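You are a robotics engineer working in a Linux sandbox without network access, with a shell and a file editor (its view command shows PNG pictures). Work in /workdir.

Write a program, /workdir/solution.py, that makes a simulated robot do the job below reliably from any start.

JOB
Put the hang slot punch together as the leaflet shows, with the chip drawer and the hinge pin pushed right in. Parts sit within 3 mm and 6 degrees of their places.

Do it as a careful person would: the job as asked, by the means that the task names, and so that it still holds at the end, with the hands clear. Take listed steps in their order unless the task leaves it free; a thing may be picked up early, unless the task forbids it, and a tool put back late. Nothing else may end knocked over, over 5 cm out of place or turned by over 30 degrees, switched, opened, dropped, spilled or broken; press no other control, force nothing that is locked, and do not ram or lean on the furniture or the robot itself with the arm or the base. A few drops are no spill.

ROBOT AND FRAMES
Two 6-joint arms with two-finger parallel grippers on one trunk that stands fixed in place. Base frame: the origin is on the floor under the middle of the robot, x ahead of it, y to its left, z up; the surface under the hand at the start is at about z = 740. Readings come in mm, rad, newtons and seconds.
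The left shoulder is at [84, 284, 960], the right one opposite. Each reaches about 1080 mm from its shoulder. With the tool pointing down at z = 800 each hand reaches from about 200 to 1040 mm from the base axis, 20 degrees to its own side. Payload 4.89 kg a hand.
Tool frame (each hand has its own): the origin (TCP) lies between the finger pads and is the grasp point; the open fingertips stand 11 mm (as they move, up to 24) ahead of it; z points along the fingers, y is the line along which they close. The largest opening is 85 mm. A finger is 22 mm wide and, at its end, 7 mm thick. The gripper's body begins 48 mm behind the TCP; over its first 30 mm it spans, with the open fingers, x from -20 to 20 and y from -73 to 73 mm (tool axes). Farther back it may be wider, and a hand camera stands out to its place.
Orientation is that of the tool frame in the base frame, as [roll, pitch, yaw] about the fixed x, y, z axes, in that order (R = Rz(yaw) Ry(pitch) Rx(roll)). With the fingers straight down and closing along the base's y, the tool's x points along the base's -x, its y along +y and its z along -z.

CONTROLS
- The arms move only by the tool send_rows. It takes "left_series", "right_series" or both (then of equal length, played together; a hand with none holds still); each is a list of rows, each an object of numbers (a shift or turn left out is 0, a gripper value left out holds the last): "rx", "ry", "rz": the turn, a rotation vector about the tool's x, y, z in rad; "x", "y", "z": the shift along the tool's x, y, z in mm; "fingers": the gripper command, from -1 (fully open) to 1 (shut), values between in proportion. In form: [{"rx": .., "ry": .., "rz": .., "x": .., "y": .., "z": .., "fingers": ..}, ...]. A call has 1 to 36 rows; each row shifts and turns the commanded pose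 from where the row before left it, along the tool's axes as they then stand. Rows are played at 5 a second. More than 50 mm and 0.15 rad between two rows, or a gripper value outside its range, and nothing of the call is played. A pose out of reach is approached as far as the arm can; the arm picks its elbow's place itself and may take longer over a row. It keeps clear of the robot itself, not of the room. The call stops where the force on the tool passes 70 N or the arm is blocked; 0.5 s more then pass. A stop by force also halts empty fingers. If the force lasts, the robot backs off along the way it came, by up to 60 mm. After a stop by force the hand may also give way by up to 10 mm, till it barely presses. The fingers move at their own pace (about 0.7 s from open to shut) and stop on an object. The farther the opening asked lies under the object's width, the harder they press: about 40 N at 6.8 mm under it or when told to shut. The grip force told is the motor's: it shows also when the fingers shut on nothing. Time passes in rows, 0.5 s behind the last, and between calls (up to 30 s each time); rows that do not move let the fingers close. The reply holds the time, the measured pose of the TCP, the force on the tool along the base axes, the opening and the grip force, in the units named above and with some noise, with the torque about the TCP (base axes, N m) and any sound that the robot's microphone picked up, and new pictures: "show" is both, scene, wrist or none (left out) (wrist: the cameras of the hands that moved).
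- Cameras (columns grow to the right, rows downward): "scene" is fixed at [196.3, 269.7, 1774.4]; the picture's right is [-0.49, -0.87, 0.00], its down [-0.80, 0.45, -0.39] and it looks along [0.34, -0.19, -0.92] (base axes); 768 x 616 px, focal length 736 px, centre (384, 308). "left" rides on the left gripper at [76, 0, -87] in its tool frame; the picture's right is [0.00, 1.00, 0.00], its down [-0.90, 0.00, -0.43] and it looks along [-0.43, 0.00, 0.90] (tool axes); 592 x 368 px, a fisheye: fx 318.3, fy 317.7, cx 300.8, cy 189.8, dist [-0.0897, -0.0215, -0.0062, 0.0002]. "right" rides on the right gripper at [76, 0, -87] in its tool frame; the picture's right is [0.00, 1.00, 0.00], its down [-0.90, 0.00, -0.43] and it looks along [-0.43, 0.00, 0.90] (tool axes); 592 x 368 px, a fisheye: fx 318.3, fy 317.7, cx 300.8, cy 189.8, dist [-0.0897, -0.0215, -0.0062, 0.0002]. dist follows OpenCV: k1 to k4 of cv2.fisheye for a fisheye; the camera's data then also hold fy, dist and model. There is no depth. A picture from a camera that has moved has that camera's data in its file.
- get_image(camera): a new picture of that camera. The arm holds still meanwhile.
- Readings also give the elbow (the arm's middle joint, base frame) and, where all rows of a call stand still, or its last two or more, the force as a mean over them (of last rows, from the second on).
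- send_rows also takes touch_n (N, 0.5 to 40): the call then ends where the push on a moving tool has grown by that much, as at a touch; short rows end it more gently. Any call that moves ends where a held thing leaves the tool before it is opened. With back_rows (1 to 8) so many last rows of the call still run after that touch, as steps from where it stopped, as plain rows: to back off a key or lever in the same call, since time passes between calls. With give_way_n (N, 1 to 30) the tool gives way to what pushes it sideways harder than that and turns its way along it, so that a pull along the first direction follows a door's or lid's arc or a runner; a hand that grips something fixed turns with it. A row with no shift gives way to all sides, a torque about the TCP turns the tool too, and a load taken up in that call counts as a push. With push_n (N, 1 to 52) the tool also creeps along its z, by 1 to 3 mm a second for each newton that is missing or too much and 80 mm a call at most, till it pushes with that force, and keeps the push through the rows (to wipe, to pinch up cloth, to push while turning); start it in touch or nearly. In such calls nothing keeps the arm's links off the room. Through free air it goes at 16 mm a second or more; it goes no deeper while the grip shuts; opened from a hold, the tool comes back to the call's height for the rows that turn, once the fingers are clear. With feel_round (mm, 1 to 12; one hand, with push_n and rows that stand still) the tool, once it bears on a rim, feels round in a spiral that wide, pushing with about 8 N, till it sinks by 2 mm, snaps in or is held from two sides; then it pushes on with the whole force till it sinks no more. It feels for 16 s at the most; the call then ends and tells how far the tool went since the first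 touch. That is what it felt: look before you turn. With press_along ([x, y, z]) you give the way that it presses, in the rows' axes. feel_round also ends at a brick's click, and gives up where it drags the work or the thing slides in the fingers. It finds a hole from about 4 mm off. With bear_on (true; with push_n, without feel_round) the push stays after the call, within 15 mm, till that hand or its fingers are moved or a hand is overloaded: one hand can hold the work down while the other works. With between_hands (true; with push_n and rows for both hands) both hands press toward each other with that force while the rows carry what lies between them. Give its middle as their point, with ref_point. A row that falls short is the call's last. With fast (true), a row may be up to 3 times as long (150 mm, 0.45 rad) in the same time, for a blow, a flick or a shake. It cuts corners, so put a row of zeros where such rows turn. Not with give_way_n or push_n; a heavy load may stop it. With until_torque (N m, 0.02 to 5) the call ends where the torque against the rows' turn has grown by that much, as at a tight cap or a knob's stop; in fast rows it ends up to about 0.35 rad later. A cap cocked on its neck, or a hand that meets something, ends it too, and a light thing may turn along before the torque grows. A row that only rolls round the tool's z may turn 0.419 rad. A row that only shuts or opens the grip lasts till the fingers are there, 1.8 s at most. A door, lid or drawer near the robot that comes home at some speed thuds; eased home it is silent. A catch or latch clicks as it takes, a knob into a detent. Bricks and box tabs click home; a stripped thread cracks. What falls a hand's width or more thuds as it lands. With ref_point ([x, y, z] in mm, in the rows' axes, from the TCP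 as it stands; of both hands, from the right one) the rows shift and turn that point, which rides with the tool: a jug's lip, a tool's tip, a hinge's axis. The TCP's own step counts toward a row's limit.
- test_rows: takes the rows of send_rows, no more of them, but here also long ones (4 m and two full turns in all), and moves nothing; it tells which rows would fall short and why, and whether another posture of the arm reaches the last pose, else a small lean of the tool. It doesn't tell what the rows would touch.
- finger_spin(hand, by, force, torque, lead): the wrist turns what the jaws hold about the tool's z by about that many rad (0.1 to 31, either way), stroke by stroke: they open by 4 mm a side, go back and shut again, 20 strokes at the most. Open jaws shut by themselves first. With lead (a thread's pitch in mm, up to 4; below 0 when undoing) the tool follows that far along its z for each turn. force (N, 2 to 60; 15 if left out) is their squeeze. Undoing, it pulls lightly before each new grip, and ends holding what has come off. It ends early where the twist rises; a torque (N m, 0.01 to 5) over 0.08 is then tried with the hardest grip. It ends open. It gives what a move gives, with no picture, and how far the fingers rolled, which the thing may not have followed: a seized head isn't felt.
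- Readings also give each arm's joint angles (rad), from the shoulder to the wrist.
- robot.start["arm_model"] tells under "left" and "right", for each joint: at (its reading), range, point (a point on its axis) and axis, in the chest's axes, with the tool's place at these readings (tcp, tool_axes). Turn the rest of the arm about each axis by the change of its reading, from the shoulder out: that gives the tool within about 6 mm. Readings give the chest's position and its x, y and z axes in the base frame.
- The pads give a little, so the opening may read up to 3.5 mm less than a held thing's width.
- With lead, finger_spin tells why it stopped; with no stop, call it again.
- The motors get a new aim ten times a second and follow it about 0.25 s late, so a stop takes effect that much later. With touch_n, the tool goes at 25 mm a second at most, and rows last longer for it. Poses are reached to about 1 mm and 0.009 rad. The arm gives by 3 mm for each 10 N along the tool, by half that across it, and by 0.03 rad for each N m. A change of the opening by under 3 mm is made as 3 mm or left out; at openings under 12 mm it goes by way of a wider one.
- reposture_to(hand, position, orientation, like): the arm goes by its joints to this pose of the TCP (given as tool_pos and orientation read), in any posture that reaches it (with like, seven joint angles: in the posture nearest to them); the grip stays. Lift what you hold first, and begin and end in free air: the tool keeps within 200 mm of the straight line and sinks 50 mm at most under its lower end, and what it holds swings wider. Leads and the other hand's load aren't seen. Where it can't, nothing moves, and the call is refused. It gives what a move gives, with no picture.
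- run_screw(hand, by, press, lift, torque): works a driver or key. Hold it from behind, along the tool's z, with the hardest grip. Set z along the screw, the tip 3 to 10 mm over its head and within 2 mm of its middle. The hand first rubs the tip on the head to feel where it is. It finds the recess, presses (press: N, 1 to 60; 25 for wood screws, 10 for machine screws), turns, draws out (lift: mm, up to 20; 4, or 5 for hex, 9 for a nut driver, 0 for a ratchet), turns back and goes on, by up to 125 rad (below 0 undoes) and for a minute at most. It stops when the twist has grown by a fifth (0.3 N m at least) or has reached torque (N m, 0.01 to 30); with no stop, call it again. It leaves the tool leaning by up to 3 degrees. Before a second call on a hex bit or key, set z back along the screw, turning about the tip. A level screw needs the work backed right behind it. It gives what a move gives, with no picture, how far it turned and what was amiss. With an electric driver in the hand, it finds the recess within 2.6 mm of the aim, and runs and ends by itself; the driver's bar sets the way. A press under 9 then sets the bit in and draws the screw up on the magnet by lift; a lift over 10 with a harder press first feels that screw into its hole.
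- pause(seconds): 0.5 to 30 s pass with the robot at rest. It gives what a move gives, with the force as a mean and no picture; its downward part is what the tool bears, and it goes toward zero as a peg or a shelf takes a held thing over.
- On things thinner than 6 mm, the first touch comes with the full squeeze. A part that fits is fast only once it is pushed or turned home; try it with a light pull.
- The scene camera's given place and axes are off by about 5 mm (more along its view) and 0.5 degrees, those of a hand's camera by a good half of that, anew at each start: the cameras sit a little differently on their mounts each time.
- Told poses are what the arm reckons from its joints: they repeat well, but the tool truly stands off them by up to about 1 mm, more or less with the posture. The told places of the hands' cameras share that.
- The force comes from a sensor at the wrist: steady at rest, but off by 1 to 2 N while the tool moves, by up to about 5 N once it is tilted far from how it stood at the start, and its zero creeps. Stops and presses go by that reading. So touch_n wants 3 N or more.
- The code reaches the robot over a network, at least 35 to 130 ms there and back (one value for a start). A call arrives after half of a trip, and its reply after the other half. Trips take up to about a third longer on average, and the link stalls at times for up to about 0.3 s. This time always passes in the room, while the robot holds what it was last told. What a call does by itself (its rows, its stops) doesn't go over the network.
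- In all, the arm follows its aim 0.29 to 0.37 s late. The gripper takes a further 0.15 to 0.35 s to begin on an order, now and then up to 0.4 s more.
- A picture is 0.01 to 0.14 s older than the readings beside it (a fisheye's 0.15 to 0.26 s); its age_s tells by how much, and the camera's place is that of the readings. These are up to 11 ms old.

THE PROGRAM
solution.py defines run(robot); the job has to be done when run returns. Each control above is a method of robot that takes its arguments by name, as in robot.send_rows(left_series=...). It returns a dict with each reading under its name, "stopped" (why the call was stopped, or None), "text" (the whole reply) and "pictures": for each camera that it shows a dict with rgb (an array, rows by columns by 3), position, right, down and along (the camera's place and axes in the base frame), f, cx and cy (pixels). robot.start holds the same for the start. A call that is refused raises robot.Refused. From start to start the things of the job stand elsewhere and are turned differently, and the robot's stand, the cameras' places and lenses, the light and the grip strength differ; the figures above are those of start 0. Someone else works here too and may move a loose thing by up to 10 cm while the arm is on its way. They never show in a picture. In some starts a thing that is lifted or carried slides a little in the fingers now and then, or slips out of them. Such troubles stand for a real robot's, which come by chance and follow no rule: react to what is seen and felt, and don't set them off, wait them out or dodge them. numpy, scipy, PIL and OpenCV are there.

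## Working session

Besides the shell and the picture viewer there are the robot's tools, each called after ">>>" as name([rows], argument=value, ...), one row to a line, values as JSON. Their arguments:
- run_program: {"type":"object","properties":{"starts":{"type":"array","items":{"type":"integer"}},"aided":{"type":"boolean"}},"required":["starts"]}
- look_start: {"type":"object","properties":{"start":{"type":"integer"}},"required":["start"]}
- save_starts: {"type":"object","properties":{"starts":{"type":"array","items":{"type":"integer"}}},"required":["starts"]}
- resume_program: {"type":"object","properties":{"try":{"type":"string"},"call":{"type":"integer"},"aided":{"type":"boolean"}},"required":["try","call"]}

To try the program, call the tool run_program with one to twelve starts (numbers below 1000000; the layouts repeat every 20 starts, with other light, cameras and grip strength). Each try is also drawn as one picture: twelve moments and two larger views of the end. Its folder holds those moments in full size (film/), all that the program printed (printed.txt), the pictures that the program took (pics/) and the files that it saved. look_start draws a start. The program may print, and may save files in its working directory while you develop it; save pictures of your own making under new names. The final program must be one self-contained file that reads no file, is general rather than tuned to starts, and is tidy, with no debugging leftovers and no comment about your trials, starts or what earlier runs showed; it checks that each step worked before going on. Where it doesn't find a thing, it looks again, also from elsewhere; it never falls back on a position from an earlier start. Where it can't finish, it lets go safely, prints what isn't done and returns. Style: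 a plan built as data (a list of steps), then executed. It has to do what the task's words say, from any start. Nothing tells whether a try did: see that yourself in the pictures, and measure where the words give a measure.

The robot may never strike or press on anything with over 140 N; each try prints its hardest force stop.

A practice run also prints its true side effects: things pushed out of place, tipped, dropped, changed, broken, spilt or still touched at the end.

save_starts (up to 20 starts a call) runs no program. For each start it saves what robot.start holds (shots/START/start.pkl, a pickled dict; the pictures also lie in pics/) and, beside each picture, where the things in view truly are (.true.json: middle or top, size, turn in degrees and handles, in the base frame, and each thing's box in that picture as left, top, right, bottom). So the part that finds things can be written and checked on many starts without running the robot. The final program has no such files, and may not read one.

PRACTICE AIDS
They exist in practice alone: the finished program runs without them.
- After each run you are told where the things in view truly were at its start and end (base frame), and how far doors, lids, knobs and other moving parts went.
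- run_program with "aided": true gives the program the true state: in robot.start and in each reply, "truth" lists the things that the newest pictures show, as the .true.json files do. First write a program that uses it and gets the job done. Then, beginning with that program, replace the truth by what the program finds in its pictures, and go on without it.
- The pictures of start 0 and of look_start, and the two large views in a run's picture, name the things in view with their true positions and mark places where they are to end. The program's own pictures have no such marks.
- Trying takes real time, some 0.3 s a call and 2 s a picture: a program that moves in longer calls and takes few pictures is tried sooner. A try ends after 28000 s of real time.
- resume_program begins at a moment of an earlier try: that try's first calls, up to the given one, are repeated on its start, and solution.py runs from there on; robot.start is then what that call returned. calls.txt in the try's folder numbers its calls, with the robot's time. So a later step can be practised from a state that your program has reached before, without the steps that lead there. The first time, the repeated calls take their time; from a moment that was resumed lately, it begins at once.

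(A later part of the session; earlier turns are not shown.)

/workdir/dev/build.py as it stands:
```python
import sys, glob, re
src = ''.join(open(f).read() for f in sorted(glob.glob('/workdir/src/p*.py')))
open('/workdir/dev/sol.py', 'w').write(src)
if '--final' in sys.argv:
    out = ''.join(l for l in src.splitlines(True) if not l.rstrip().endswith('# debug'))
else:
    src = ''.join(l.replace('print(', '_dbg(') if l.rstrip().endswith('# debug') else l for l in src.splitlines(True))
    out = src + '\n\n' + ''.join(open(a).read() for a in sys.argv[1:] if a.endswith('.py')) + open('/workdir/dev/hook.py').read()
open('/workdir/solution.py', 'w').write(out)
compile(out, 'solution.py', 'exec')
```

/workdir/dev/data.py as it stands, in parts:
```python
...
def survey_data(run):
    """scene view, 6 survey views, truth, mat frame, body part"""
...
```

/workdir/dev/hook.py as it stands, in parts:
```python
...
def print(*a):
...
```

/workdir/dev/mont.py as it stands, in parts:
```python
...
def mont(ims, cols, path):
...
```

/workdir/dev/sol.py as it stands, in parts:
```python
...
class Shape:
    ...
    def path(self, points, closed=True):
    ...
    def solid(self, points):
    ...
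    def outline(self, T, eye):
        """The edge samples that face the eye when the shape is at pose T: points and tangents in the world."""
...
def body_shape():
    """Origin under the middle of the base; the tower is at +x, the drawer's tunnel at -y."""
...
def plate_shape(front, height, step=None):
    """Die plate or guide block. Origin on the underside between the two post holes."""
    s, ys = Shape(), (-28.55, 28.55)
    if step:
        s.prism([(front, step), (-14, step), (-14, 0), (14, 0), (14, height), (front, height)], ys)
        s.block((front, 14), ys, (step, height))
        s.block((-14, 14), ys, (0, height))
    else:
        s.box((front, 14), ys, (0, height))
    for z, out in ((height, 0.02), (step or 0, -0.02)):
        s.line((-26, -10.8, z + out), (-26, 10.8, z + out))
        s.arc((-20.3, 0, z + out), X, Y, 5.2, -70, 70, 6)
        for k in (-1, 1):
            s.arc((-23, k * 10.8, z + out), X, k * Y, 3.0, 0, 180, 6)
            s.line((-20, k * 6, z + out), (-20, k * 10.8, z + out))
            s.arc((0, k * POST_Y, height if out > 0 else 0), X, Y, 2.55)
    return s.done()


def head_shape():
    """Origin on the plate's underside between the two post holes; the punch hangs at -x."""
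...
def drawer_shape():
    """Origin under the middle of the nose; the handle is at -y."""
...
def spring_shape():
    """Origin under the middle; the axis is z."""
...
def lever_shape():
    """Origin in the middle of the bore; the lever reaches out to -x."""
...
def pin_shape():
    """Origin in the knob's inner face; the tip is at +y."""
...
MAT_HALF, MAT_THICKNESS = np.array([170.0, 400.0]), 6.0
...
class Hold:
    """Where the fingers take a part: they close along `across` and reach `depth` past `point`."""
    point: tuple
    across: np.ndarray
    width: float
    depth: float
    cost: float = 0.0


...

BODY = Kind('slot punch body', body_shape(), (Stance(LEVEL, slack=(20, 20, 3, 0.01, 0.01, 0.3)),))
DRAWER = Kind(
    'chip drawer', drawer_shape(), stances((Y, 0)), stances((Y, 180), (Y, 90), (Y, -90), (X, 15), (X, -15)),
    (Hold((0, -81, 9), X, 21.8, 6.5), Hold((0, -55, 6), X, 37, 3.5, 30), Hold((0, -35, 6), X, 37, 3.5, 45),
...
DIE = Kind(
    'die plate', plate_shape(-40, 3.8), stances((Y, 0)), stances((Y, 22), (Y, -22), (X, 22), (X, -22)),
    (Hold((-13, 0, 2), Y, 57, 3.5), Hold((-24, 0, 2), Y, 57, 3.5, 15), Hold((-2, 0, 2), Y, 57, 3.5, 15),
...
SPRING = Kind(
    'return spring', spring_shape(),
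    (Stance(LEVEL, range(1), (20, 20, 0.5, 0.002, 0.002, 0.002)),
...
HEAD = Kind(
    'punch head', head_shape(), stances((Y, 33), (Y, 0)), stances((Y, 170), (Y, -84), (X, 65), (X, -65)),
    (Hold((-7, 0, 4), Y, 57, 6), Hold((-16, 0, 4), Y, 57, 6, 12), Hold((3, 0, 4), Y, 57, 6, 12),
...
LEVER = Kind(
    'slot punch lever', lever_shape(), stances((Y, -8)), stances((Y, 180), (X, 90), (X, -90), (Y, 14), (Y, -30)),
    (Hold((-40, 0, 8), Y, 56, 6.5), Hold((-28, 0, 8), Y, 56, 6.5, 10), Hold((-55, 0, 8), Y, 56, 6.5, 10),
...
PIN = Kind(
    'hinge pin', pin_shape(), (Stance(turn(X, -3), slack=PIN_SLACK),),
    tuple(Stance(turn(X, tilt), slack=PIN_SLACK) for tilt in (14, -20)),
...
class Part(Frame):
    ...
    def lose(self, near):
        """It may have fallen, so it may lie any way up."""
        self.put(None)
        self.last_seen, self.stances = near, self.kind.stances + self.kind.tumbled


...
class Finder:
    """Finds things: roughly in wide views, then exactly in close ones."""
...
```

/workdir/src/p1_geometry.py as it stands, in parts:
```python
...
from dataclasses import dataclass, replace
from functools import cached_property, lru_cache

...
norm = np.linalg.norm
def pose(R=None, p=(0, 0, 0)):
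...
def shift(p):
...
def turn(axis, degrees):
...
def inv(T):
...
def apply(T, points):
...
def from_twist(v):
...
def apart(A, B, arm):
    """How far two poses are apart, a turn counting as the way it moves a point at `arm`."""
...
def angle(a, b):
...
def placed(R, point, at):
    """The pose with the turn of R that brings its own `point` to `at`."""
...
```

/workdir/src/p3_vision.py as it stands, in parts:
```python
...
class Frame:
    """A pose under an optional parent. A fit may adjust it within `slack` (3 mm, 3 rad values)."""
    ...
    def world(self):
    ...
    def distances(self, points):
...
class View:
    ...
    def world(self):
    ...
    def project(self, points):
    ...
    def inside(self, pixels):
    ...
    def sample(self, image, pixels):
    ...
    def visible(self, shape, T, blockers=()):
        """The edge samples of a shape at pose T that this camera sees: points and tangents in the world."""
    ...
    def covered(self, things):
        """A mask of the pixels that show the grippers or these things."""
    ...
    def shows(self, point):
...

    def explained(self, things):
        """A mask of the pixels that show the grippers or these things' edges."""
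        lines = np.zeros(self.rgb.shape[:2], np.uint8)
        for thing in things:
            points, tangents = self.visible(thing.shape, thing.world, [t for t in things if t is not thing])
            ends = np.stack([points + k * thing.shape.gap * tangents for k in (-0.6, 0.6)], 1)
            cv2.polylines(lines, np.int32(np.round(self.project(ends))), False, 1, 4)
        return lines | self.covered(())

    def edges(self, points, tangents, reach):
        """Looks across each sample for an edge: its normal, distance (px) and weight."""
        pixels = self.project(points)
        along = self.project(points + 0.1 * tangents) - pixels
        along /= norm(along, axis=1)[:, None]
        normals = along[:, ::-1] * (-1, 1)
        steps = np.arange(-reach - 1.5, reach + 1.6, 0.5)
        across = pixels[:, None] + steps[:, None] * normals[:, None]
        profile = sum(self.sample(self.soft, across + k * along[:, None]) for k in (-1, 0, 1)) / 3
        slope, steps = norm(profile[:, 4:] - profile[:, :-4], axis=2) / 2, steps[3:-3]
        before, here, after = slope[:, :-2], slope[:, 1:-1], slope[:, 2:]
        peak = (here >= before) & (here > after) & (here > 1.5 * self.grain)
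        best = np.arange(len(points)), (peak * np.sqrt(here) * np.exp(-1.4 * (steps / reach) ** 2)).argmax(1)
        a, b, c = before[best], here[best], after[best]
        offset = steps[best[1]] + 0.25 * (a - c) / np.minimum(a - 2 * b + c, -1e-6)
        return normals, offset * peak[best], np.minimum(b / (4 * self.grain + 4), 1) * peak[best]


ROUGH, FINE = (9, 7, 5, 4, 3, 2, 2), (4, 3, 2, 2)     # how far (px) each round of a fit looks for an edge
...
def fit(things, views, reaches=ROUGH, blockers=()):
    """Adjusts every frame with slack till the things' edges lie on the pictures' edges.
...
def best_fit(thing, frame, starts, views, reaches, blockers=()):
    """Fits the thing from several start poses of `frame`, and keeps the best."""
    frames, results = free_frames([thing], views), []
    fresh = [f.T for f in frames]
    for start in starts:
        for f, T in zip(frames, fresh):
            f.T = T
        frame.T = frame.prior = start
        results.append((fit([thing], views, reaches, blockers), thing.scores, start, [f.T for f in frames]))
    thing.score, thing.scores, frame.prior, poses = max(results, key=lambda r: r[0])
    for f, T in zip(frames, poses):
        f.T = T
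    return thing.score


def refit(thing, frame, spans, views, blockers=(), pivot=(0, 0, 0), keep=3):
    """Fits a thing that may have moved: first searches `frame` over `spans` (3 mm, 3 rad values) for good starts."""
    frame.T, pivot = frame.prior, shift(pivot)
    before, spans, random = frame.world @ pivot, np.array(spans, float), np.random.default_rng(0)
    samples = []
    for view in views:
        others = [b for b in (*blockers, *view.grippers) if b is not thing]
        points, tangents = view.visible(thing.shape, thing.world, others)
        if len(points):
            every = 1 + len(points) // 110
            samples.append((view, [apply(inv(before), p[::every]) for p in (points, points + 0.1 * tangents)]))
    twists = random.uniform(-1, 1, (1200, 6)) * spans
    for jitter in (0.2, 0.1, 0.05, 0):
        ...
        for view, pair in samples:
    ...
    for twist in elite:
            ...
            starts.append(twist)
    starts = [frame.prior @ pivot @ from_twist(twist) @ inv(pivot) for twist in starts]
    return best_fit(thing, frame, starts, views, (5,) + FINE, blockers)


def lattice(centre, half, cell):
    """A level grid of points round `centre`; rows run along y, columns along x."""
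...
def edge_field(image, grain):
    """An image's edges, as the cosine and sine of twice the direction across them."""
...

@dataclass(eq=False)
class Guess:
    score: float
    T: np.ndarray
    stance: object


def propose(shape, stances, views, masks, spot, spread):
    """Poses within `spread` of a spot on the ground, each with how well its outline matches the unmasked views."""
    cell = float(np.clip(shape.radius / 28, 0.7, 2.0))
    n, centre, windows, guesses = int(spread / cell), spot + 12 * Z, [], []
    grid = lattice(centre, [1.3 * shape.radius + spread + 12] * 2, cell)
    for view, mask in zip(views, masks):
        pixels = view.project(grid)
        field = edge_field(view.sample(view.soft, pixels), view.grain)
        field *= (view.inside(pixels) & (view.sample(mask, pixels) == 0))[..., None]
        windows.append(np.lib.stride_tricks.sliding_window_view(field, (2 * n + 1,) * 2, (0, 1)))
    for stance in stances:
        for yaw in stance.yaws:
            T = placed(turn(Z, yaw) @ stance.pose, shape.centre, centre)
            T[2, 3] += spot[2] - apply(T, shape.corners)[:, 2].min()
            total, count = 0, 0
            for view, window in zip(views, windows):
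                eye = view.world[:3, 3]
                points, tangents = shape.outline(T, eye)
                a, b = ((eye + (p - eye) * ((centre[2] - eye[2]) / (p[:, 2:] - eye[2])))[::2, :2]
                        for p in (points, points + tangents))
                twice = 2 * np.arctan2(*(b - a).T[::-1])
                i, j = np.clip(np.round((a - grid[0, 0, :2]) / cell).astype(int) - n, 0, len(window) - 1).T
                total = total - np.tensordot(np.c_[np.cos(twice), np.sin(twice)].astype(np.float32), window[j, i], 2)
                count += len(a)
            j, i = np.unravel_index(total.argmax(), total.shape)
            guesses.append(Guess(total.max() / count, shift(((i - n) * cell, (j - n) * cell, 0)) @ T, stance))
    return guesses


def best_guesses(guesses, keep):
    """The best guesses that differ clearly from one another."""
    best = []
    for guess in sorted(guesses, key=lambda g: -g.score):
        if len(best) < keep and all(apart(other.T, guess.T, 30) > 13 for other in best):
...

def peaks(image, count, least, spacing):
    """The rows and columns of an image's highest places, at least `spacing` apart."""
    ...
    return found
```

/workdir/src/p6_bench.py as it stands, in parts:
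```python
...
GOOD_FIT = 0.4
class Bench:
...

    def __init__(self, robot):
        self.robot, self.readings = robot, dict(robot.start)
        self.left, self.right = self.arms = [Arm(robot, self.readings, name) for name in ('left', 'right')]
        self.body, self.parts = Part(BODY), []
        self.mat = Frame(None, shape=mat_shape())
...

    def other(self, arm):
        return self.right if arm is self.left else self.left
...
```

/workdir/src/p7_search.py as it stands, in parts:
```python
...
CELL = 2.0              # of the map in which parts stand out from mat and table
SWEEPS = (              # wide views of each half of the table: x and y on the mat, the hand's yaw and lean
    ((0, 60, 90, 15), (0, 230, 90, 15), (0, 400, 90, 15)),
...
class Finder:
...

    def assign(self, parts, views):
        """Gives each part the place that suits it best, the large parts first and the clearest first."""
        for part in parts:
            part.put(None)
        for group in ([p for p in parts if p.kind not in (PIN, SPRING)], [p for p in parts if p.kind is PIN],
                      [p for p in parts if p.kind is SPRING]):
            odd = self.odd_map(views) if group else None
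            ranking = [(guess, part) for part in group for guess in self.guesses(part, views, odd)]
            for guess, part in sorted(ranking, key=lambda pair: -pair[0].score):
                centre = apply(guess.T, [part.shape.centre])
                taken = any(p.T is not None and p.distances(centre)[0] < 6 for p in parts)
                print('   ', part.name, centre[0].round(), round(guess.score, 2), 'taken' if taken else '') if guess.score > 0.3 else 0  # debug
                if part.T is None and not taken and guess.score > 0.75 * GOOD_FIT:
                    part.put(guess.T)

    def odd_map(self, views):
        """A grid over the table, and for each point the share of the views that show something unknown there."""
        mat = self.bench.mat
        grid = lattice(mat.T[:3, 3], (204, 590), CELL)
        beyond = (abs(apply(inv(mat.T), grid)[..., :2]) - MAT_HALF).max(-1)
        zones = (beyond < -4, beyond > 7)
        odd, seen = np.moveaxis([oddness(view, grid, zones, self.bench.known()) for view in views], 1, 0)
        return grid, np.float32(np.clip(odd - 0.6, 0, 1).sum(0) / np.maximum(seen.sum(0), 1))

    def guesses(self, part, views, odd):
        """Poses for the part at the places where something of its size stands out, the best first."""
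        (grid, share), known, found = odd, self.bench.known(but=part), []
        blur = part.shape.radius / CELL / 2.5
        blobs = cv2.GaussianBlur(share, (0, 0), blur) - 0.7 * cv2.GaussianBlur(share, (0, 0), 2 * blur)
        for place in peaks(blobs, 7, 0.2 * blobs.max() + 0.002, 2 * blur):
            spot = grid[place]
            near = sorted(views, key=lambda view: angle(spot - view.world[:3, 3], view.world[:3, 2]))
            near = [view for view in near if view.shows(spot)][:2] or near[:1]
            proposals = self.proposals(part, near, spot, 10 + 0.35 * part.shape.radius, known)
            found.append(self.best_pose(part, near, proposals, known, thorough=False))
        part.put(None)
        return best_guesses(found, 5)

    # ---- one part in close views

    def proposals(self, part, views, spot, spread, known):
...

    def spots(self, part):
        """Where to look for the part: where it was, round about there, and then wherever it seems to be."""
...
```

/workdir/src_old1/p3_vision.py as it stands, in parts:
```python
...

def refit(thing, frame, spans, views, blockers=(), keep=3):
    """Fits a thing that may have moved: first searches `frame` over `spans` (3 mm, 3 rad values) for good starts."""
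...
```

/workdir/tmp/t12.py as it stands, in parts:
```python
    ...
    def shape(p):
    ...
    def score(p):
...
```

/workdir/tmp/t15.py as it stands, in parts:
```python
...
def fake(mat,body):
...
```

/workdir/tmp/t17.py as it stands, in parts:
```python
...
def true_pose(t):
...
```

```bash
cd /workdir; cp -r src src_old2; python3 - <<'E'
import re
p='src/p3_vision.py'; s=open(p).read()
s=s.replace('''def refit(thing, frame, spans, views, blockers=(), pivot=(0, 0, 0), keep=3):''','''def refit(thing, frame, spans, views, blockers=(), keep=3):''')
s=s.replace('''    frame.T, pivot = frame.prior, shift(pivot)
    before, spans, random = frame.world @ pivot, np.array(spans, float), np.random.default_rng(0)
''','''    frame.T = frame.prior
    before, spans, random = frame.world, np.array(spans, float), np.random.default_rng(0)
''')
s=s.replace('''    starts = [frame.prior @ pivot @ from_twist(twist) @ inv(pivot) for twist in starts]
    return best_fit(thing, frame, starts, views, (5,) + FINE, blockers)''','''    return best_fit(thing, frame, [frame.prior @ from_twist(twist) for twist in starts], views, (5,) + FINE, blockers)''')
a=s.index('    def explained(self, things):'); b=s.index('    def edges(self')
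s=s[:a]+'''    def novelty(self, things):
        """For each pixel, how much an edge there counts: not at all on the grippers, little on these things' edges."""
        weights = np.ones(self.rgb.shape[:2], np.float32)
        for thing in things:
            points, tangents = self.visible(thing.shape, thing.world, [t for t in things if t is not thing])
            ends = np.stack([points + k * thing.shape.gap * tangents for k in (-0.6, 0.6)], 1)
            cv2.polylines(weights, np.int32(np.round(self.project(ends))), False, 0.35, 4)
        return weights * (1 - self.covered(()))

'''+s[b:]
a=s.index('@dataclass(eq=False)\nclass Guess'); b=s.index('def peaks(')
s=s[:a]+'''@dataclass(eq=False)
class Guess:
    score: float
    T: np.ndarray
    unusual: bool = False


def propose(shape, stances, views, novelties, spot, spread):
    """Poses within `spread` of a spot on the ground, each with how well its outline matches the views."""
    cell = float(np.clip(shape.radius / 28, 0.7, 2.0))
    n, centre, windows, guesses = int(spread / cell), spot + 12 * Z, [], []
    grid = lattice(centre, [1.3 * shape.radius + spread + 12] * 2, cell)
    for view, novelty in zip(views, novelties):
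        pixels = view.project(grid)
        field = edge_field(view.sample(view.soft, pixels), view.grain)
        field *= (view.inside(pixels) * view.sample(novelty, pixels))[..., None]
        windows.append(np.lib.stride_tricks.sliding_window_view(field, (2 * n + 1,) * 2, (0, 1)))
    for stance in stances:
        for yaw in stance.yaws:
            T = placed(turn(Z, yaw) @ stance.pose, shape.centre, centre)
            T[2, 3] += spot[2] - apply(T, shape.corners)[:, 2].min()
            total, count = 0, 0
            for view, window in zip(views, windows):
                eye = view.world[:3, 3]
                points, tangents = shape.outline(T, eye)
                a, b = ((eye + (p - eye) * ((centre[2] - eye[2]) / (p[:, 2:] - eye[2])))[::2, :2]
                        for p in (points, points + tangents))
                twice = 2 * np.arctan2(*(b - a).T[::-1])
                i, j = np.clip(np.round((a - grid[0, 0, :2]) / cell).astype(int) - n, 0, len(window) - 1).T
                total = total - np.tensordot(np.c_[np.cos(twice), np.sin(twice)].astype(np.float32), window[j, i], 2)
                count += len(a)
            j, i = np.unravel_index(total.argmax(), total.shape)
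            guesses.append(Guess(total.max() / count, shift(((i - n) * cell, (j - n) * cell, 0)) @ T, stance.unusual))
    return guesses


def best_guesses(guesses, keep):
    """The best guesses that differ clearly from one another."""
    best = []
    for guess in sorted(guesses, key=lambda g: -g.score):
        if len(best) < keep and all(apart(other.T, guess.T, 30) > 13 for other in best):
            best.append(guess)
    return best


def oddness(view, grid, zones, things):
    """For each grid point: whether the view tells of it, how far it stands out from the even colour of its zone,
    and its tint (red and blue over green) against the first zone's."""
    pixels = view.project(grid)
    seen = view.inside(pixels) & (view.sample(view.covered(things), pixels) == 0)
    seen &= norm((pixels - view.middle) / view.focal, axis=-1) < 0.8
    seen &= (seen & zones[0]).sum() > 200
    image = np.log(cv2.medianBlur(view.sample(view.soft, pixels), 3).clip(0) + 8)
    rest, grounds = np.zeros_like(image), []
    for zone in (seen & zone for zone in zones):
        if zone.sum() > 200:
            grounds.append(np.median(image[zone], 0))
            shade, even = image - grounds[-1], 0
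            for blur, tolerance in ((25, 0.34), (12, 0.17), (8, 0.1)):
                plain = (zone & (norm(shade - even, axis=2) < tolerance)).astype(np.float32)
                even = (cv2.GaussianBlur(shade * plain[..., None], (0, 0), blur)
                        / (cv2.GaussianBlur(plain, (0, 0), blur)[..., None] + 1e-3))
            rest[zone] = (shade - even)[zone]
    grey, image = rest.mean(2), image - (grounds[0] if grounds else 0)
    odd = np.clip(np.hypot(grey / 0.08, norm(rest - grey[..., None], axis=2) / 0.035) - 0.6, 0, 1)
    return seen, odd, image[..., ::2] - image[..., 1:2]


'''+s[b:]
open(p,'w').write(s)
E
cat > src/p5_parts.py <<'E'
# ------------------------------------------------------------------------------------- parts

LEVEL = np.eye(4)


@dataclass(frozen=True, eq=False)
class Hold:
    """Where the fingers take a part: they close along `across` and reach `depth` past `point`."""
    point: tuple
    across: np.ndarray
    width: float
    depth: float
    cost: float = 0.0


@dataclass(frozen=True, eq=False)
class Stance:
    """A way for a part to lie, and the turns in which to look for it so."""
    pose: np.ndarray
    unusual: bool = False
    yaws: range = range(0, 360, 10)


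def usual(*turns):
    return tuple(Stance(turn(axis, degrees)) for axis, degrees in turns)


def tumbled(*turns):
    return tuple(Stance(turn(axis, degrees), True) for axis, degrees in turns)


@dataclass(frozen=True, eq=False)
class Kind:
    name: str
    shape: Shape
    stances: tuple                  # the ways it may lie, the best one to be picked up from first
    holds: tuple = ()
    tint: tuple = (0, 0)            # red and blue over green, against the mat
    twins: tuple = (LEVEL,)         # moves that bring it onto itself
    slack: tuple = (20, 20, 20, 0.3, 0.3, 0.3)      # how freely a fit may move it where it lies (base axes)
    slip: tuple = (4, 0.7, 4, 0.01, 0.15, 0.01)     # and in the fingers (tool axes); None if they hide it


BODY = Kind('slot punch body', body_shape(), usual((Y, 0)), slack=(20, 20, 3, 0.01, 0.01, 0.3))
DRAWER = Kind(
    'chip drawer', drawer_shape(), usual((Y, 0)) + tumbled((Y, 180), (Y, 90), (Y, -90), (X, 15), (X, -15)),
    (Hold((0, -81, 9), X, 21.8, 6.5), Hold((0, -55, 6), X, 37, 3.5, 30), Hold((0, -35, 6), X, 37, 3.5, 45),
     Hold((0, -78, 9), Z, 15.4, 8, 45)), (0.17, 0))
DIE = Kind(
    'die plate', plate_shape(-40, 3.8), usual((Y, 0)) + tumbled((Y, 22), (Y, -22), (X, 22), (X, -22)),
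    (Hold((-13, 0, 2), Y, 57, 3.5), Hold((-24, 0, 2), Y, 57, 3.5, 15), Hold((-2, 0, 2), Y, 57, 3.5, 15),
     Hold((-13, 0, 2), X, 54, 3.5, 45)), (0.015, 0))
GUIDE = Kind(
    'guide block', plate_shape(-32.1, 9.9, step=2),
    usual((Y, 0)) + tumbled((Y, 180), (Y, 90), (Y, -90), (X, 90), (X, -90), (Y, 22), (Y, -22), (X, 22), (X, -22)),
    (Hold((-9, 0, 5), Y, 57, 3.5), Hold((-19, 0, 5), Y, 57, 3.5, 15), Hold((1, 0, 5), Y, 57, 3.5, 15),
     Hold((-9, 0, 6), X, 46.1, 3.5, 45)), (0.03, -0.03))
SPRING = Kind(
    'return spring', spring_shape(), (Stance(LEVEL, yaws=range(1)), Stance(turn(Y, 90), yaws=range(0, 180, 15))),
    (Hold((0, 0, 9), Y, 11.6, 4.5),), (0.03, -0.03),
    tuple(placed(turn(Z, spin) @ turn(Y, over), 7.8 * Z, 7.8 * Z) for spin in range(0, 360, 15) for over in (0, 180)),
    slack=(20, 20, 0.5, 0.002, 0.002, 0.3), slip=None)
HEAD = Kind(
    'punch head', head_shape(), usual((Y, 33), (Y, 0)) + tumbled((Y, 170), (Y, -84), (X, 65), (X, -65)),
    (Hold((-7, 0, 4), Y, 57, 6), Hold((-16, 0, 4), Y, 57, 6, 12), Hold((3, 0, 4), Y, 57, 6, 12),
     Hold((-4, 0, 4), X, 48.5, 6, 45)), (0.12, -0.25))
LEVER = Kind(
    'slot punch lever', lever_shape(), usual((Y, -8)) + tumbled((Y, 180), (X, 90), (X, -90), (Y, 14), (Y, -30)),
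    (Hold((-40, 0, 8), Y, 56, 6.5), Hold((-28, 0, 8), Y, 56, 6.5, 10), Hold((-55, 0, 8), Y, 56, 6.5, 10),
     Hold((-70, 0, 8), Y, 56, 6.5, 30), Hold((-42, 0, 9), Z, 11.7, 0.5, 45)), (0.07, -0.12))
PIN = Kind(
    'hinge pin', pin_shape(), usual((X, -3)) + tumbled((X, 14), (X, -20)),
    (Hold((0, -10, 0), X, 13.6, 5), Hold((0, -16, 0), X, 13.6, 5, 12), Hold((0, 14, 0), X, 4.8, 3, 45)),
    (0.05, -0.05))

BODY_SLACK = (10, 10, 0.7, 0.003, 0.003, 0.2)


class Part(Frame):
    """A part and what is known of its pose. `track` holds its poses on the way in, in the body's frame."""

    def __init__(self, kind, track=()):
        super().__init__(None, shape=kind.shape)
        self.kind, self.name, self.track = kind, kind.name, track
        self.stances = [stance for stance in kind.stances if not stance.unusual]
        self.last_seen, self.fitted = None, False

    def put(self, T, slack=None, parent=None):
        self.T, self.prior, self.slack, self.parent = T, T, slack, parent

    def lay(self, T, slack=None):
        """Puts it at T in the world, on a frame in its middle that has the base's axes."""
        middle = shift(apply(T, self.shape.centre))
        self.put(inv(middle) @ T, None, Frame(middle, slack))

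    def lose(self, near):
        """It may have fallen, so it may lie any way up."""
        self.put(None)
        self.last_seen, self.stances = near, self.kind.stances

    def like(self, T):
        """Its pose, or that twin of it which is nearest to T."""
        return min((self.world @ twin for twin in self.kind.twins), key=lambda own: apart(own, T, 30))


E
python3 - <<'E'
p='/workdir/src/p7_search.py'; s=open(p).read()
a=s.index('    def assign(self'); b=s.index('    def spots(self')
s=s[:a]+'''    def assign(self, parts, views):
        """Gives each part the place that suits it best, the large parts first and the clearest first."""
        for part in parts:
            part.put(None)
        for group in ([p for p in parts if p.kind not in (PIN, SPRING)], [p for p in parts if p.kind is PIN],
                      [p for p in parts if p.kind is SPRING]):
            maps = self.odd_maps(views) if group else None
            guesses = {kind: self.guesses(part, views, maps) for kind, part in {p.kind: p for p in group}.items()}
            for guess, part in sorted(((g, p) for p in group for g in guesses[p.kind]), key=lambda pair: -pair[0].score):
                print('   ', part.name, apply(guess.T, part.shape.centre).round(), round(guess.score, 2), 'taken' if self.taken(part, guess.T) else '') if guess.score > 0.3 else 0  # debug
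                if part.T is None and guess.score > 0.75 * GOOD_FIT and not self.taken(part, guess.T):
                    part.lay(guess.T)

    def taken(self, part, T):
        """Whether another loose part lies where this one would at pose T."""
        points = apply(T, [solid.mean(0) for solid in part.shape.solids])
        return any(other.distances(points).min() < 3 for other in self.bench.loose(but=part))

    def odd_maps(self, views):
        """A grid over the table, and what each view shows there that is not known."""
        mat = self.bench.mat
        grid = lattice(mat.T[:3, 3], (204, 590), CELL)
        beyond = (abs(apply(inv(mat.T), grid)[..., :2]) - MAT_HALF).max(-1)
        return grid, [oddness(view, grid, (beyond < -4, beyond > 7), self.bench.known()) for view in views]

    def guesses(self, part, views, odd_maps):
        """Poses for the part where something of its size and tint stands out, the best first."""
        (grid, maps), known, found = odd_maps, self.bench.known(but=part), []
        seen = sum(seen for seen, _, _ in maps)
        share = np.float32(sum(odd * np.exp(-((tint - part.kind.tint) ** 2).sum(2) / 0.07 ** 2) for _, odd, tint in maps)
                           / np.maximum(seen, 1))
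        blur = part.shape.radius / CELL / 2.5
        blobs = cv2.GaussianBlur(share, (0, 0), blur) - 0.7 * cv2.GaussianBlur(share, (0, 0), 2 * blur)
        novelties = {view: view.novelty(known) for view in views}
        for place in peaks(blobs, 6, 0.25 * blobs.max() + 0.002, 2 * blur):
            spot = grid[place]
            near = sorted(views, key=lambda view: angle(spot - view.world[:3, 3], view.world[:3, 2]))
            near = [view for view in near if view.shows(spot)][:2] or near[:1]
            guesses = self.proposals(part, near, [novelties[v] for v in near], spot, 10 + 0.35 * part.shape.radius)
            guess = best_guesses([self.fitted(part, near, g, ROUGH_SLACK) for g in best_guesses(guesses, 5)], 1)[0]
            middles = [(solid + 2 * solid.mean(0)) / 3 for solid in part.shape.solids]
            i, j = np.round((apply(guess.T, np.vstack(middles)) - grid[0, 0])[:, :2] / CELL).astype(int).T
            under = j.clip(0, len(grid) - 1), i.clip(0, len(grid[0]) - 1)
            cover = share[under].sum() / max(1, (seen[under] > 0).sum())
            print('      ', part.name, spot.round(), round(float(blobs[place]), 3), apply(guess.T, part.shape.centre).round(), round(guess.score, 2), 'cover', round(float(cover), 2))  # debug
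            found.append(replace(guess, score=guess.score * min(1, 0.5 + 1.5 * cover)))
        part.put(None)
        return best_guesses(found, 5)

    def proposals(self, part, views, novelties, spot, spread):
        """Poses near the spot: on the mat or the table, or on what stands there."""
        bench = self.bench
        on_mat = (abs(apply(inv(bench.mat.T), spot)[:2]) < MAT_HALF).all()
        floors = {bench.floor - (0 if on_mat else MAT_THICKNESS)}
        for thing in bench.known(but=part):
            for corners in (apply(thing.world, solid) for solid in thing.shape.solids):
                if norm(spot[:2] - spot[:2].clip(corners.min(0)[:2], corners.max(0)[:2])) < 0.7 * part.shape.radius:
                    floors.add(round(corners[:, 2].max()))
        return [guess for floor in floors
                for guess in propose(part.shape, part.stances, views, novelties, np.r_[spot[:2], floor], spread)]

    def fitted(self, part, views, guess, slack, search=False):
        """The guess after a fit, which leaves the part at that pose."""
        known, slack = self.bench.known(but=part), np.minimum(part.kind.slack, slack)
        for view in views:
            view.shake.T = view.shake.prior
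        part.lay(guess.T, slack)
        if search:
            refit(part, part.parent, np.minimum(slack, (5, 5, 9, 0.15, 0.15, 0.1)), views, known)
        else:
            fit([part], views, (7, 5) + FINE if part.shape.radius > 20 else FINE, known)
        return Guess((part.score + part.scores.min()) / 2 - 0.03 * guess.unusual, part.world, guess.unusual)

    # ---- one part in close views

    def best_pose(self, part, views, spot, spread, hints=()):
        """Leaves the part at the pose near the spot that fits best, and gives its score."""
        novelties = [view.novelty(self.bench.known(but=part)) for view in views]
        guesses = best_guesses(self.proposals(part, views, novelties, spot, spread), 4 + len(part.stances))
        guesses = [self.fitted(part, views, guess, np.inf) for guess in [*guesses, *map(partial(Guess, 0), hints)]]
        guesses = [self.fitted(part, views, guess, np.inf, search=True)
                   for guess in best_guesses(guesses, 2 + len(part.stances) // 3)]
        print('   rivals', np.round([g.score for g in guesses], 2))  # debug
        return self.fitted(part, views, best_guesses(guesses, 1)[0], np.inf).score

'''+s[b:]
s=s.replace('''SWEEPS = (  ''','''ROUGH_SLACK = (20, 20, 0.7, 0.04, 0.04, 0.3)
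SWEEPS = (  ''')
open(p,'w').write(s)
p='/workdir/src/p1_geometry.py'; s=open(p).read()
s=s.replace('import cached_property, lru_cache','import cached_property, lru_cache, partial'); open(p,'w').write(s)
p='/workdir/src/p6_bench.py'; s=open(p).read()
s=s.replace('''    def other(self, arm):''','''    def loose(self, but=None):
        return [part for part in self.parts if part.T is not None and not part.fitted and part is not but]

    def other(self, arm):''')
s=s.replace("        self.body, self.parts = Part(BODY), []","        self.body, self.parts = Part(BODY), parts").replace("def __init__(self, robot):","def __init__(self, robot, parts):")
open(p,'w').write(s)
E
python3 dev/build.py; time python3 tmp/t15.py 9_1 9_0 2>&1 | tail -150
```

```text
mat [481.598 -16.298 745.194  -0.      0.001   0.001] [0.41 0.51 0.7  0.76 0.7  0.79]
9_1 [-0.40240918 -0.29848986 -0.80631801]
       chip drawer [ 334. -266.  745.] 0.356 [ 319. -258.  754.] 0.67 cover 0.74
       chip drawer [ 278. -246.  745.] 0.258 [ 256. -224.  748.] 0.33 cover 0.45
       chip drawer [ 314. -236.  745.] 0.136 [ 319. -258.  754.] 0.67 cover 0.74
       die plate [394. 144. 745.] 0.383 [398. 153. 755.] 0.54 cover 0.9
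       die plate [578.  38. 745.] 0.342 [567.  15. 768.] 0.2 cover 0.89
       die plate [512. 172. 745.] 0.331 [513. 152. 753.] 0.49 cover 0.84
       die plate [396. 176. 745.] 0.326 [398. 153. 755.] 0.54 cover 0.9
       die plate [510. 140. 745.] 0.316 [513. 151. 748.] 0.51 cover 0.84
       die plate [540. 188. 745.] 0.23 [562. 172. 748.] 0.37 cover 0.22
       guide block [510. 170. 745.] 0.393 [507. 153. 757.] 0.7 cover 0.9
       guide block [508. 140. 745.] 0.366 [507. 153. 757.] 0.71 cover 0.9
       guide block [580.  38. 745.] 0.304 [560.  15. 751.] 0.28 cover 0.67
       guide block [396. 174. 745.] 0.281 [397. 160. 758.] 0.38 cover 0.51
       guide block [394. 144. 745.] 0.272 [395. 164. 750.] 0.39 cover 0.56
       guide block [580. 222. 745.] 0.236 [572. 198. 751.] 0.27 cover 0.22
       punch head [580. 190. 745.] 0.478 [573. 194. 754.] 0.61 cover 0.72
       punch head [610. 202. 745.] 0.213 [587. 194. 754.] 0.27 cover 0.68
       punch head [552. 174. 745.] 0.196 [573. 194. 754.] 0.61 cover 0.72
       punch head [554. 210. 745.] 0.137 [573. 194. 754.] 0.61 cover 0.72
       punch head [606. 170. 745.] 0.137 [580. 183. 754.] 0.39 cover 0.91
       slot punch lever [392.  16. 745.] 0.389 [374.   4. 754.] 0.75 cover 0.51
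       slot punch lever [342.  12. 745.] 0.118 [373.   3. 753.] 0.7 cover 0.5
    slot punch lever [374.   4. 754.] 0.75 
    guide block [507. 153. 757.] 0.71 
    chip drawer [ 319. -258.  754.] 0.67 
    punch head [573. 194. 754.] 0.61 
    die plate [398. 153. 755.] 0.54 
    die plate [513. 151. 748.] 0.51 
    punch head [580. 183. 754.] 0.39 
    guide block [395. 164. 750.] 0.39 taken
    guide block [397. 160. 758.] 0.38 taken
    chip drawer [ 256. -224.  748.] 0.33 
    die plate [562. 172. 748.] 0.31 taken
       hinge pin [576.  38. 745.] 0.162 [550.  26. 771.] 0.35 cover 0.53
       hinge pin [594. 222. 745.] 0.093 [590. 230. 751.] 0.2 cover 0.32
       hinge pin [524. 186. 745.] 0.092 [529. 165. 756.] 0.41 cover 0.02
       hinge pin [ 504. -366.  745.] 0.088 [ 512. -349.  751.] 0.39 cover 0.19
       hinge pin [428. 280. 745.] 0.082 [447. 276. 751.] 0.29 cover 0.07
       hinge pin [540.  32. 745.] 0.078 [516.  28. 751.] 0.46 cover 0.46
    hinge pin [516.  28. 751.] 0.46 
    hinge pin [550.  26. 771.] 0.35 
    hinge pin [ 512. -349.  751.] 0.31 
       return spring [350. 342. 745.] 0.475 [343. 335. 752.] 0.56 cover 0.79
       return spring [600. 218. 745.] 0.466 [589. 224. 752.] 0.3 cover 0.85
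       return spring [496. 186. 745.] 0.457 [493. 190. 768.] 0.34 cover 0.66
       return spring [552. 314. 745.] 0.425 [549. 310. 754.] 0.61 cover 0.78
       return spring [504. 188. 745.] 0.415 [493. 190. 768.] 0.34 cover 0.66
       return spring [594. 224. 745.] 0.413 [589. 224. 752.] 0.29 cover 0.84
    return spring [549. 310. 754.] 0.61 
    return spring [549. 310. 754.] 0.61 taken
    return spring [343. 335. 752.] 0.56 
    return spring [343. 335. 752.] 0.56 
    return spring [493. 190. 768.] 0.34 
    return spring [493. 190. 768.] 0.34 
RESULT 9_1 13 [('drawer', np.float64(1.2)), ('plate', np.float64(4.3)), ('block', np.float64(1.6)), ('spring', np.float64(1.7)), ('spring', np.float64(5.2)), ('head', np.float64(0.9)), ('lever', np.float64(0.6)), ('pin', np.float64(365.2))]
mat [531.808  84.05  745.427   0.001  -0.      0.   ] [0.39 0.56 0.86 0.82 0.77 0.82]
9_0 [-0.19163695  0.05042534 -0.5731606 ]
       chip drawer [406. -98. 745.] 0.44 [407. -99. 753.] 0.82 cover 0.96
       chip drawer [ 404. -134.  745.] 0.285 [ 407. -115.  754.] 0.6 cover 0.5
       chip drawer [404. -62. 745.] 0.236 [410. -84. 754.] 0.38 cover 0.48
       die plate [446. 244. 745.] 0.382 [444. 254. 755.] 0.67 cover 0.65
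       die plate [630. 140. 745.] 0.35 [628. 117. 748.] 0.21 cover 0.83
       die plate [448. 276. 745.] 0.329 [444. 254. 755.] 0.67 cover 0.65
       die plate [560. 270. 745.] 0.311 [562. 254. 754.] 0.61 cover 0.75
       die plate [558. 238. 745.] 0.301 [562. 254. 754.] 0.6 cover 0.75
       die plate [490. 384. 745.] 0.226 [469. 374. 747.] 0.4 cover 0.8
       guide block [560. 270. 745.] 0.393 [558. 254. 756.] 0.84 cover 0.91
       guide block [558. 240. 745.] 0.367 [558. 254. 756.] 0.84 cover 0.91
       guide block [630. 140. 745.] 0.359 [630. 118. 751.] 0.18 cover 0.79
       guide block [446. 274. 745.] 0.312 [451. 255. 757.] 0.49 cover 0.69
       guide block [444. 244. 745.] 0.292 [451. 255. 758.] 0.46 cover 0.69
       guide block [600. 136. 745.] 0.192 [582. 158. 750.] 0.35 cover 0.0
       punch head [548. 526. 745.] 0.236 [551. 519. 748.] 0.76 cover 0.32
       punch head [580. 524. 745.] 0.131 [555. 520. 748.] 0.33 cover 0.43
       punch head [516. 524. 745.] 0.094 [494. 509. 748.] 0.29 cover 0.0
       punch head [564. 554. 745.] 0.09 [548. 530. 748.] 0.51 cover 0.33
       punch head [638. -18. 745.] 0.087 [627. -23. 763.] 0.26 cover 0.19
       punch head [536. 496. 745.] 0.071 [551. 519. 748.] 0.64 cover 0.32
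       slot punch lever [658. -12. 745.] 0.39 [651. -13. 753.] 0.93 cover 0.72
       slot punch lever [610. -28. 745.] 0.234 [640. -17. 753.] 0.45 cover 0.47
       slot punch lever [702.  12. 745.] 0.15 [669.  -7. 753.] 0.61 cover 0.7
    slot punch lever [651. -13. 753.] 0.93 
    guide block [558. 254. 756.] 0.84 
    chip drawer [407. -99. 753.] 0.82 
    punch head [551. 519. 748.] 0.74 
    die plate [444. 254. 755.] 0.67 
    slot punch lever [669.  -7. 753.] 0.61 
    die plate [562. 254. 754.] 0.61 taken
    die plate [562. 254. 754.] 0.6 taken
    chip drawer [ 407. -115.  754.] 0.6 
    punch head [548. 530. 748.] 0.5 
    guide block [451. 255. 757.] 0.49 taken
    die plate [469. 374. 747.] 0.4 
    chip drawer [410. -84. 754.] 0.38 
    punch head [555. 520. 748.] 0.33 
       hinge pin [628. 138. 745.] 0.194 [604. 127. 771.] 0.4 cover 0.54
       hinge pin [ 412. -242.  745.] 0.113 [ 411. -215.  751.] 0.7 cover 0.47
       hinge pin [498. 388. 745.] 0.098 [483. 368. 775.] 0.25 cover 0.0
       hinge pin [328. 674. 745.] 0.098 [349. 693. 745.] 0.38 cover 0.33
       hinge pin [564. 288. 745.] 0.093 [581. 267. 751.] 0.37 cover 0.0
       hinge pin [328. 170. 745.] 0.09 [329. 144. 745.] 0.47 cover 0.45
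    hinge pin [ 411. -215.  751.] 0.7 
    hinge pin [329. 144. 745.] 0.47 
    hinge pin [604. 127. 771.] 0.4 
    hinge pin [349. 693. 745.] 0.38 
       return spring [646. 240. 745.] 0.518 [644. 242. 752.] 0.57 cover 0.9
       return spring [514. 400. 745.] 0.468 [511. 394. 754.] 0.68 cover 0.75
       return spring [548. 288. 745.] 0.432 [540. 284. 752.] 0.47 cover 0.65
       return spring [528. 128. 745.] 0.404 [527. 124. 752.] 0.44 cover 0.82
       return spring [328. 164. 745.] 0.396 [325. 148. 746.] 0.57 cover 0.38
       return spring [578. 288. 745.] 0.394 [577. 286. 752.] 0.37 cover 0.9
    return spring [511. 394. 754.] 0.68 
    return spring [511. 394. 754.] 0.68 taken
    return spring [325. 148. 746.] 0.57 
    return spring [325. 148. 746.] 0.57 
    return spring [644. 242. 752.] 0.57 
    return spring [644. 242. 752.] 0.57 
    return spring [540. 284. 752.] 0.47 taken
    return spring [540. 284. 752.] 0.47 taken
    return spring [527. 124. 752.] 0.44 
    return spring [527. 124. 752.] 0.44 
RESULT 9_0 11 [('drawer', np.float64(1.0)), ('plate', np.float64(1.3)), ('block', np.float64(1.0)), ('spring', np.float64(0.5)), ('spring', np.float64(308.2)), ('head', np.float64(0.4)), ('lever', np.float64(1.0)), ('pin', np.float64(3.2))]
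real	0m25.207s
user	0m25.175s
sys	0m0.227s
```

```bash
cd /workdir; cat > tmp/t18.py <<'E'
from sys import path; path.insert(0,'/workdir/dev')
from data import *
from t15 import fake
from t17 import true_pose
rows=[]
for run in sys.argv[1:]:
    scene,views,T,mat,body=survey_data(run); b=fake(mat,body); f=Finder(b)
    for p in b.parts:
        if p.kind not in (PIN,SPRING): p.lay(true_pose([t for t in T if t['name']==p.name][0])[0])
    grid=lattice(mat.T[:3,3],(198,500),CELL)
    beyond=(abs(apply(inv(mat.T),grid)[...,:2])-MAT_HALF).max(-1)
    S=A=B=C=0
    for v in views:
        seen,odd,tint=oddness(v,grid,(beyond<-4,beyond>7),b.known())
        im=np.uint8(cv2.medianBlur(v.sample(v.soft,v.project(grid)),3).clip(0,255))
        d=np.log(im+8.)-np.log(cv2.medianBlur(im,15)+8.)
        g=d.mean(2); fine=np.clip(np.hypot(g/0.06,norm(d-g[...,None],axis=2)/0.03)-0.6,0,1)
        raw=np.log(v.sample(v.soft,v.project(grid)).clip(0)+8).mean(2)
        busy=np.sqrt(cv2.GaussianBlur((raw-cv2.GaussianBlur(raw,(0,0),1.2))**2,(0,0),1.2))
        S=S+seen; A=A+odd; B=B+np.minimum(odd,fine); C=C+odd*np.clip(busy/0.04-0.5,0,1)
    for M in (A,B,C):
        im=np.dstack([np.uint8(255*M/np.maximum(S,1))]*3)
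        for t in T:
            if t['name'] in (PIN.name,SPRING.name):
                i,j=(np.array(t['centre'])-grid[0,0])[:2]/CELL; cv2.circle(im,(int(i),int(j)),9 if 'spring' in t['name'] else 26,(255,0,0),1)
        rows.append(im)
mont(rows,9,'/workdir/tmp/m.png')
E
cd tmp; python3 t18.py 9_0 9_1 9_2 9_11 8_6 8_10
```

```text
(no output)
```

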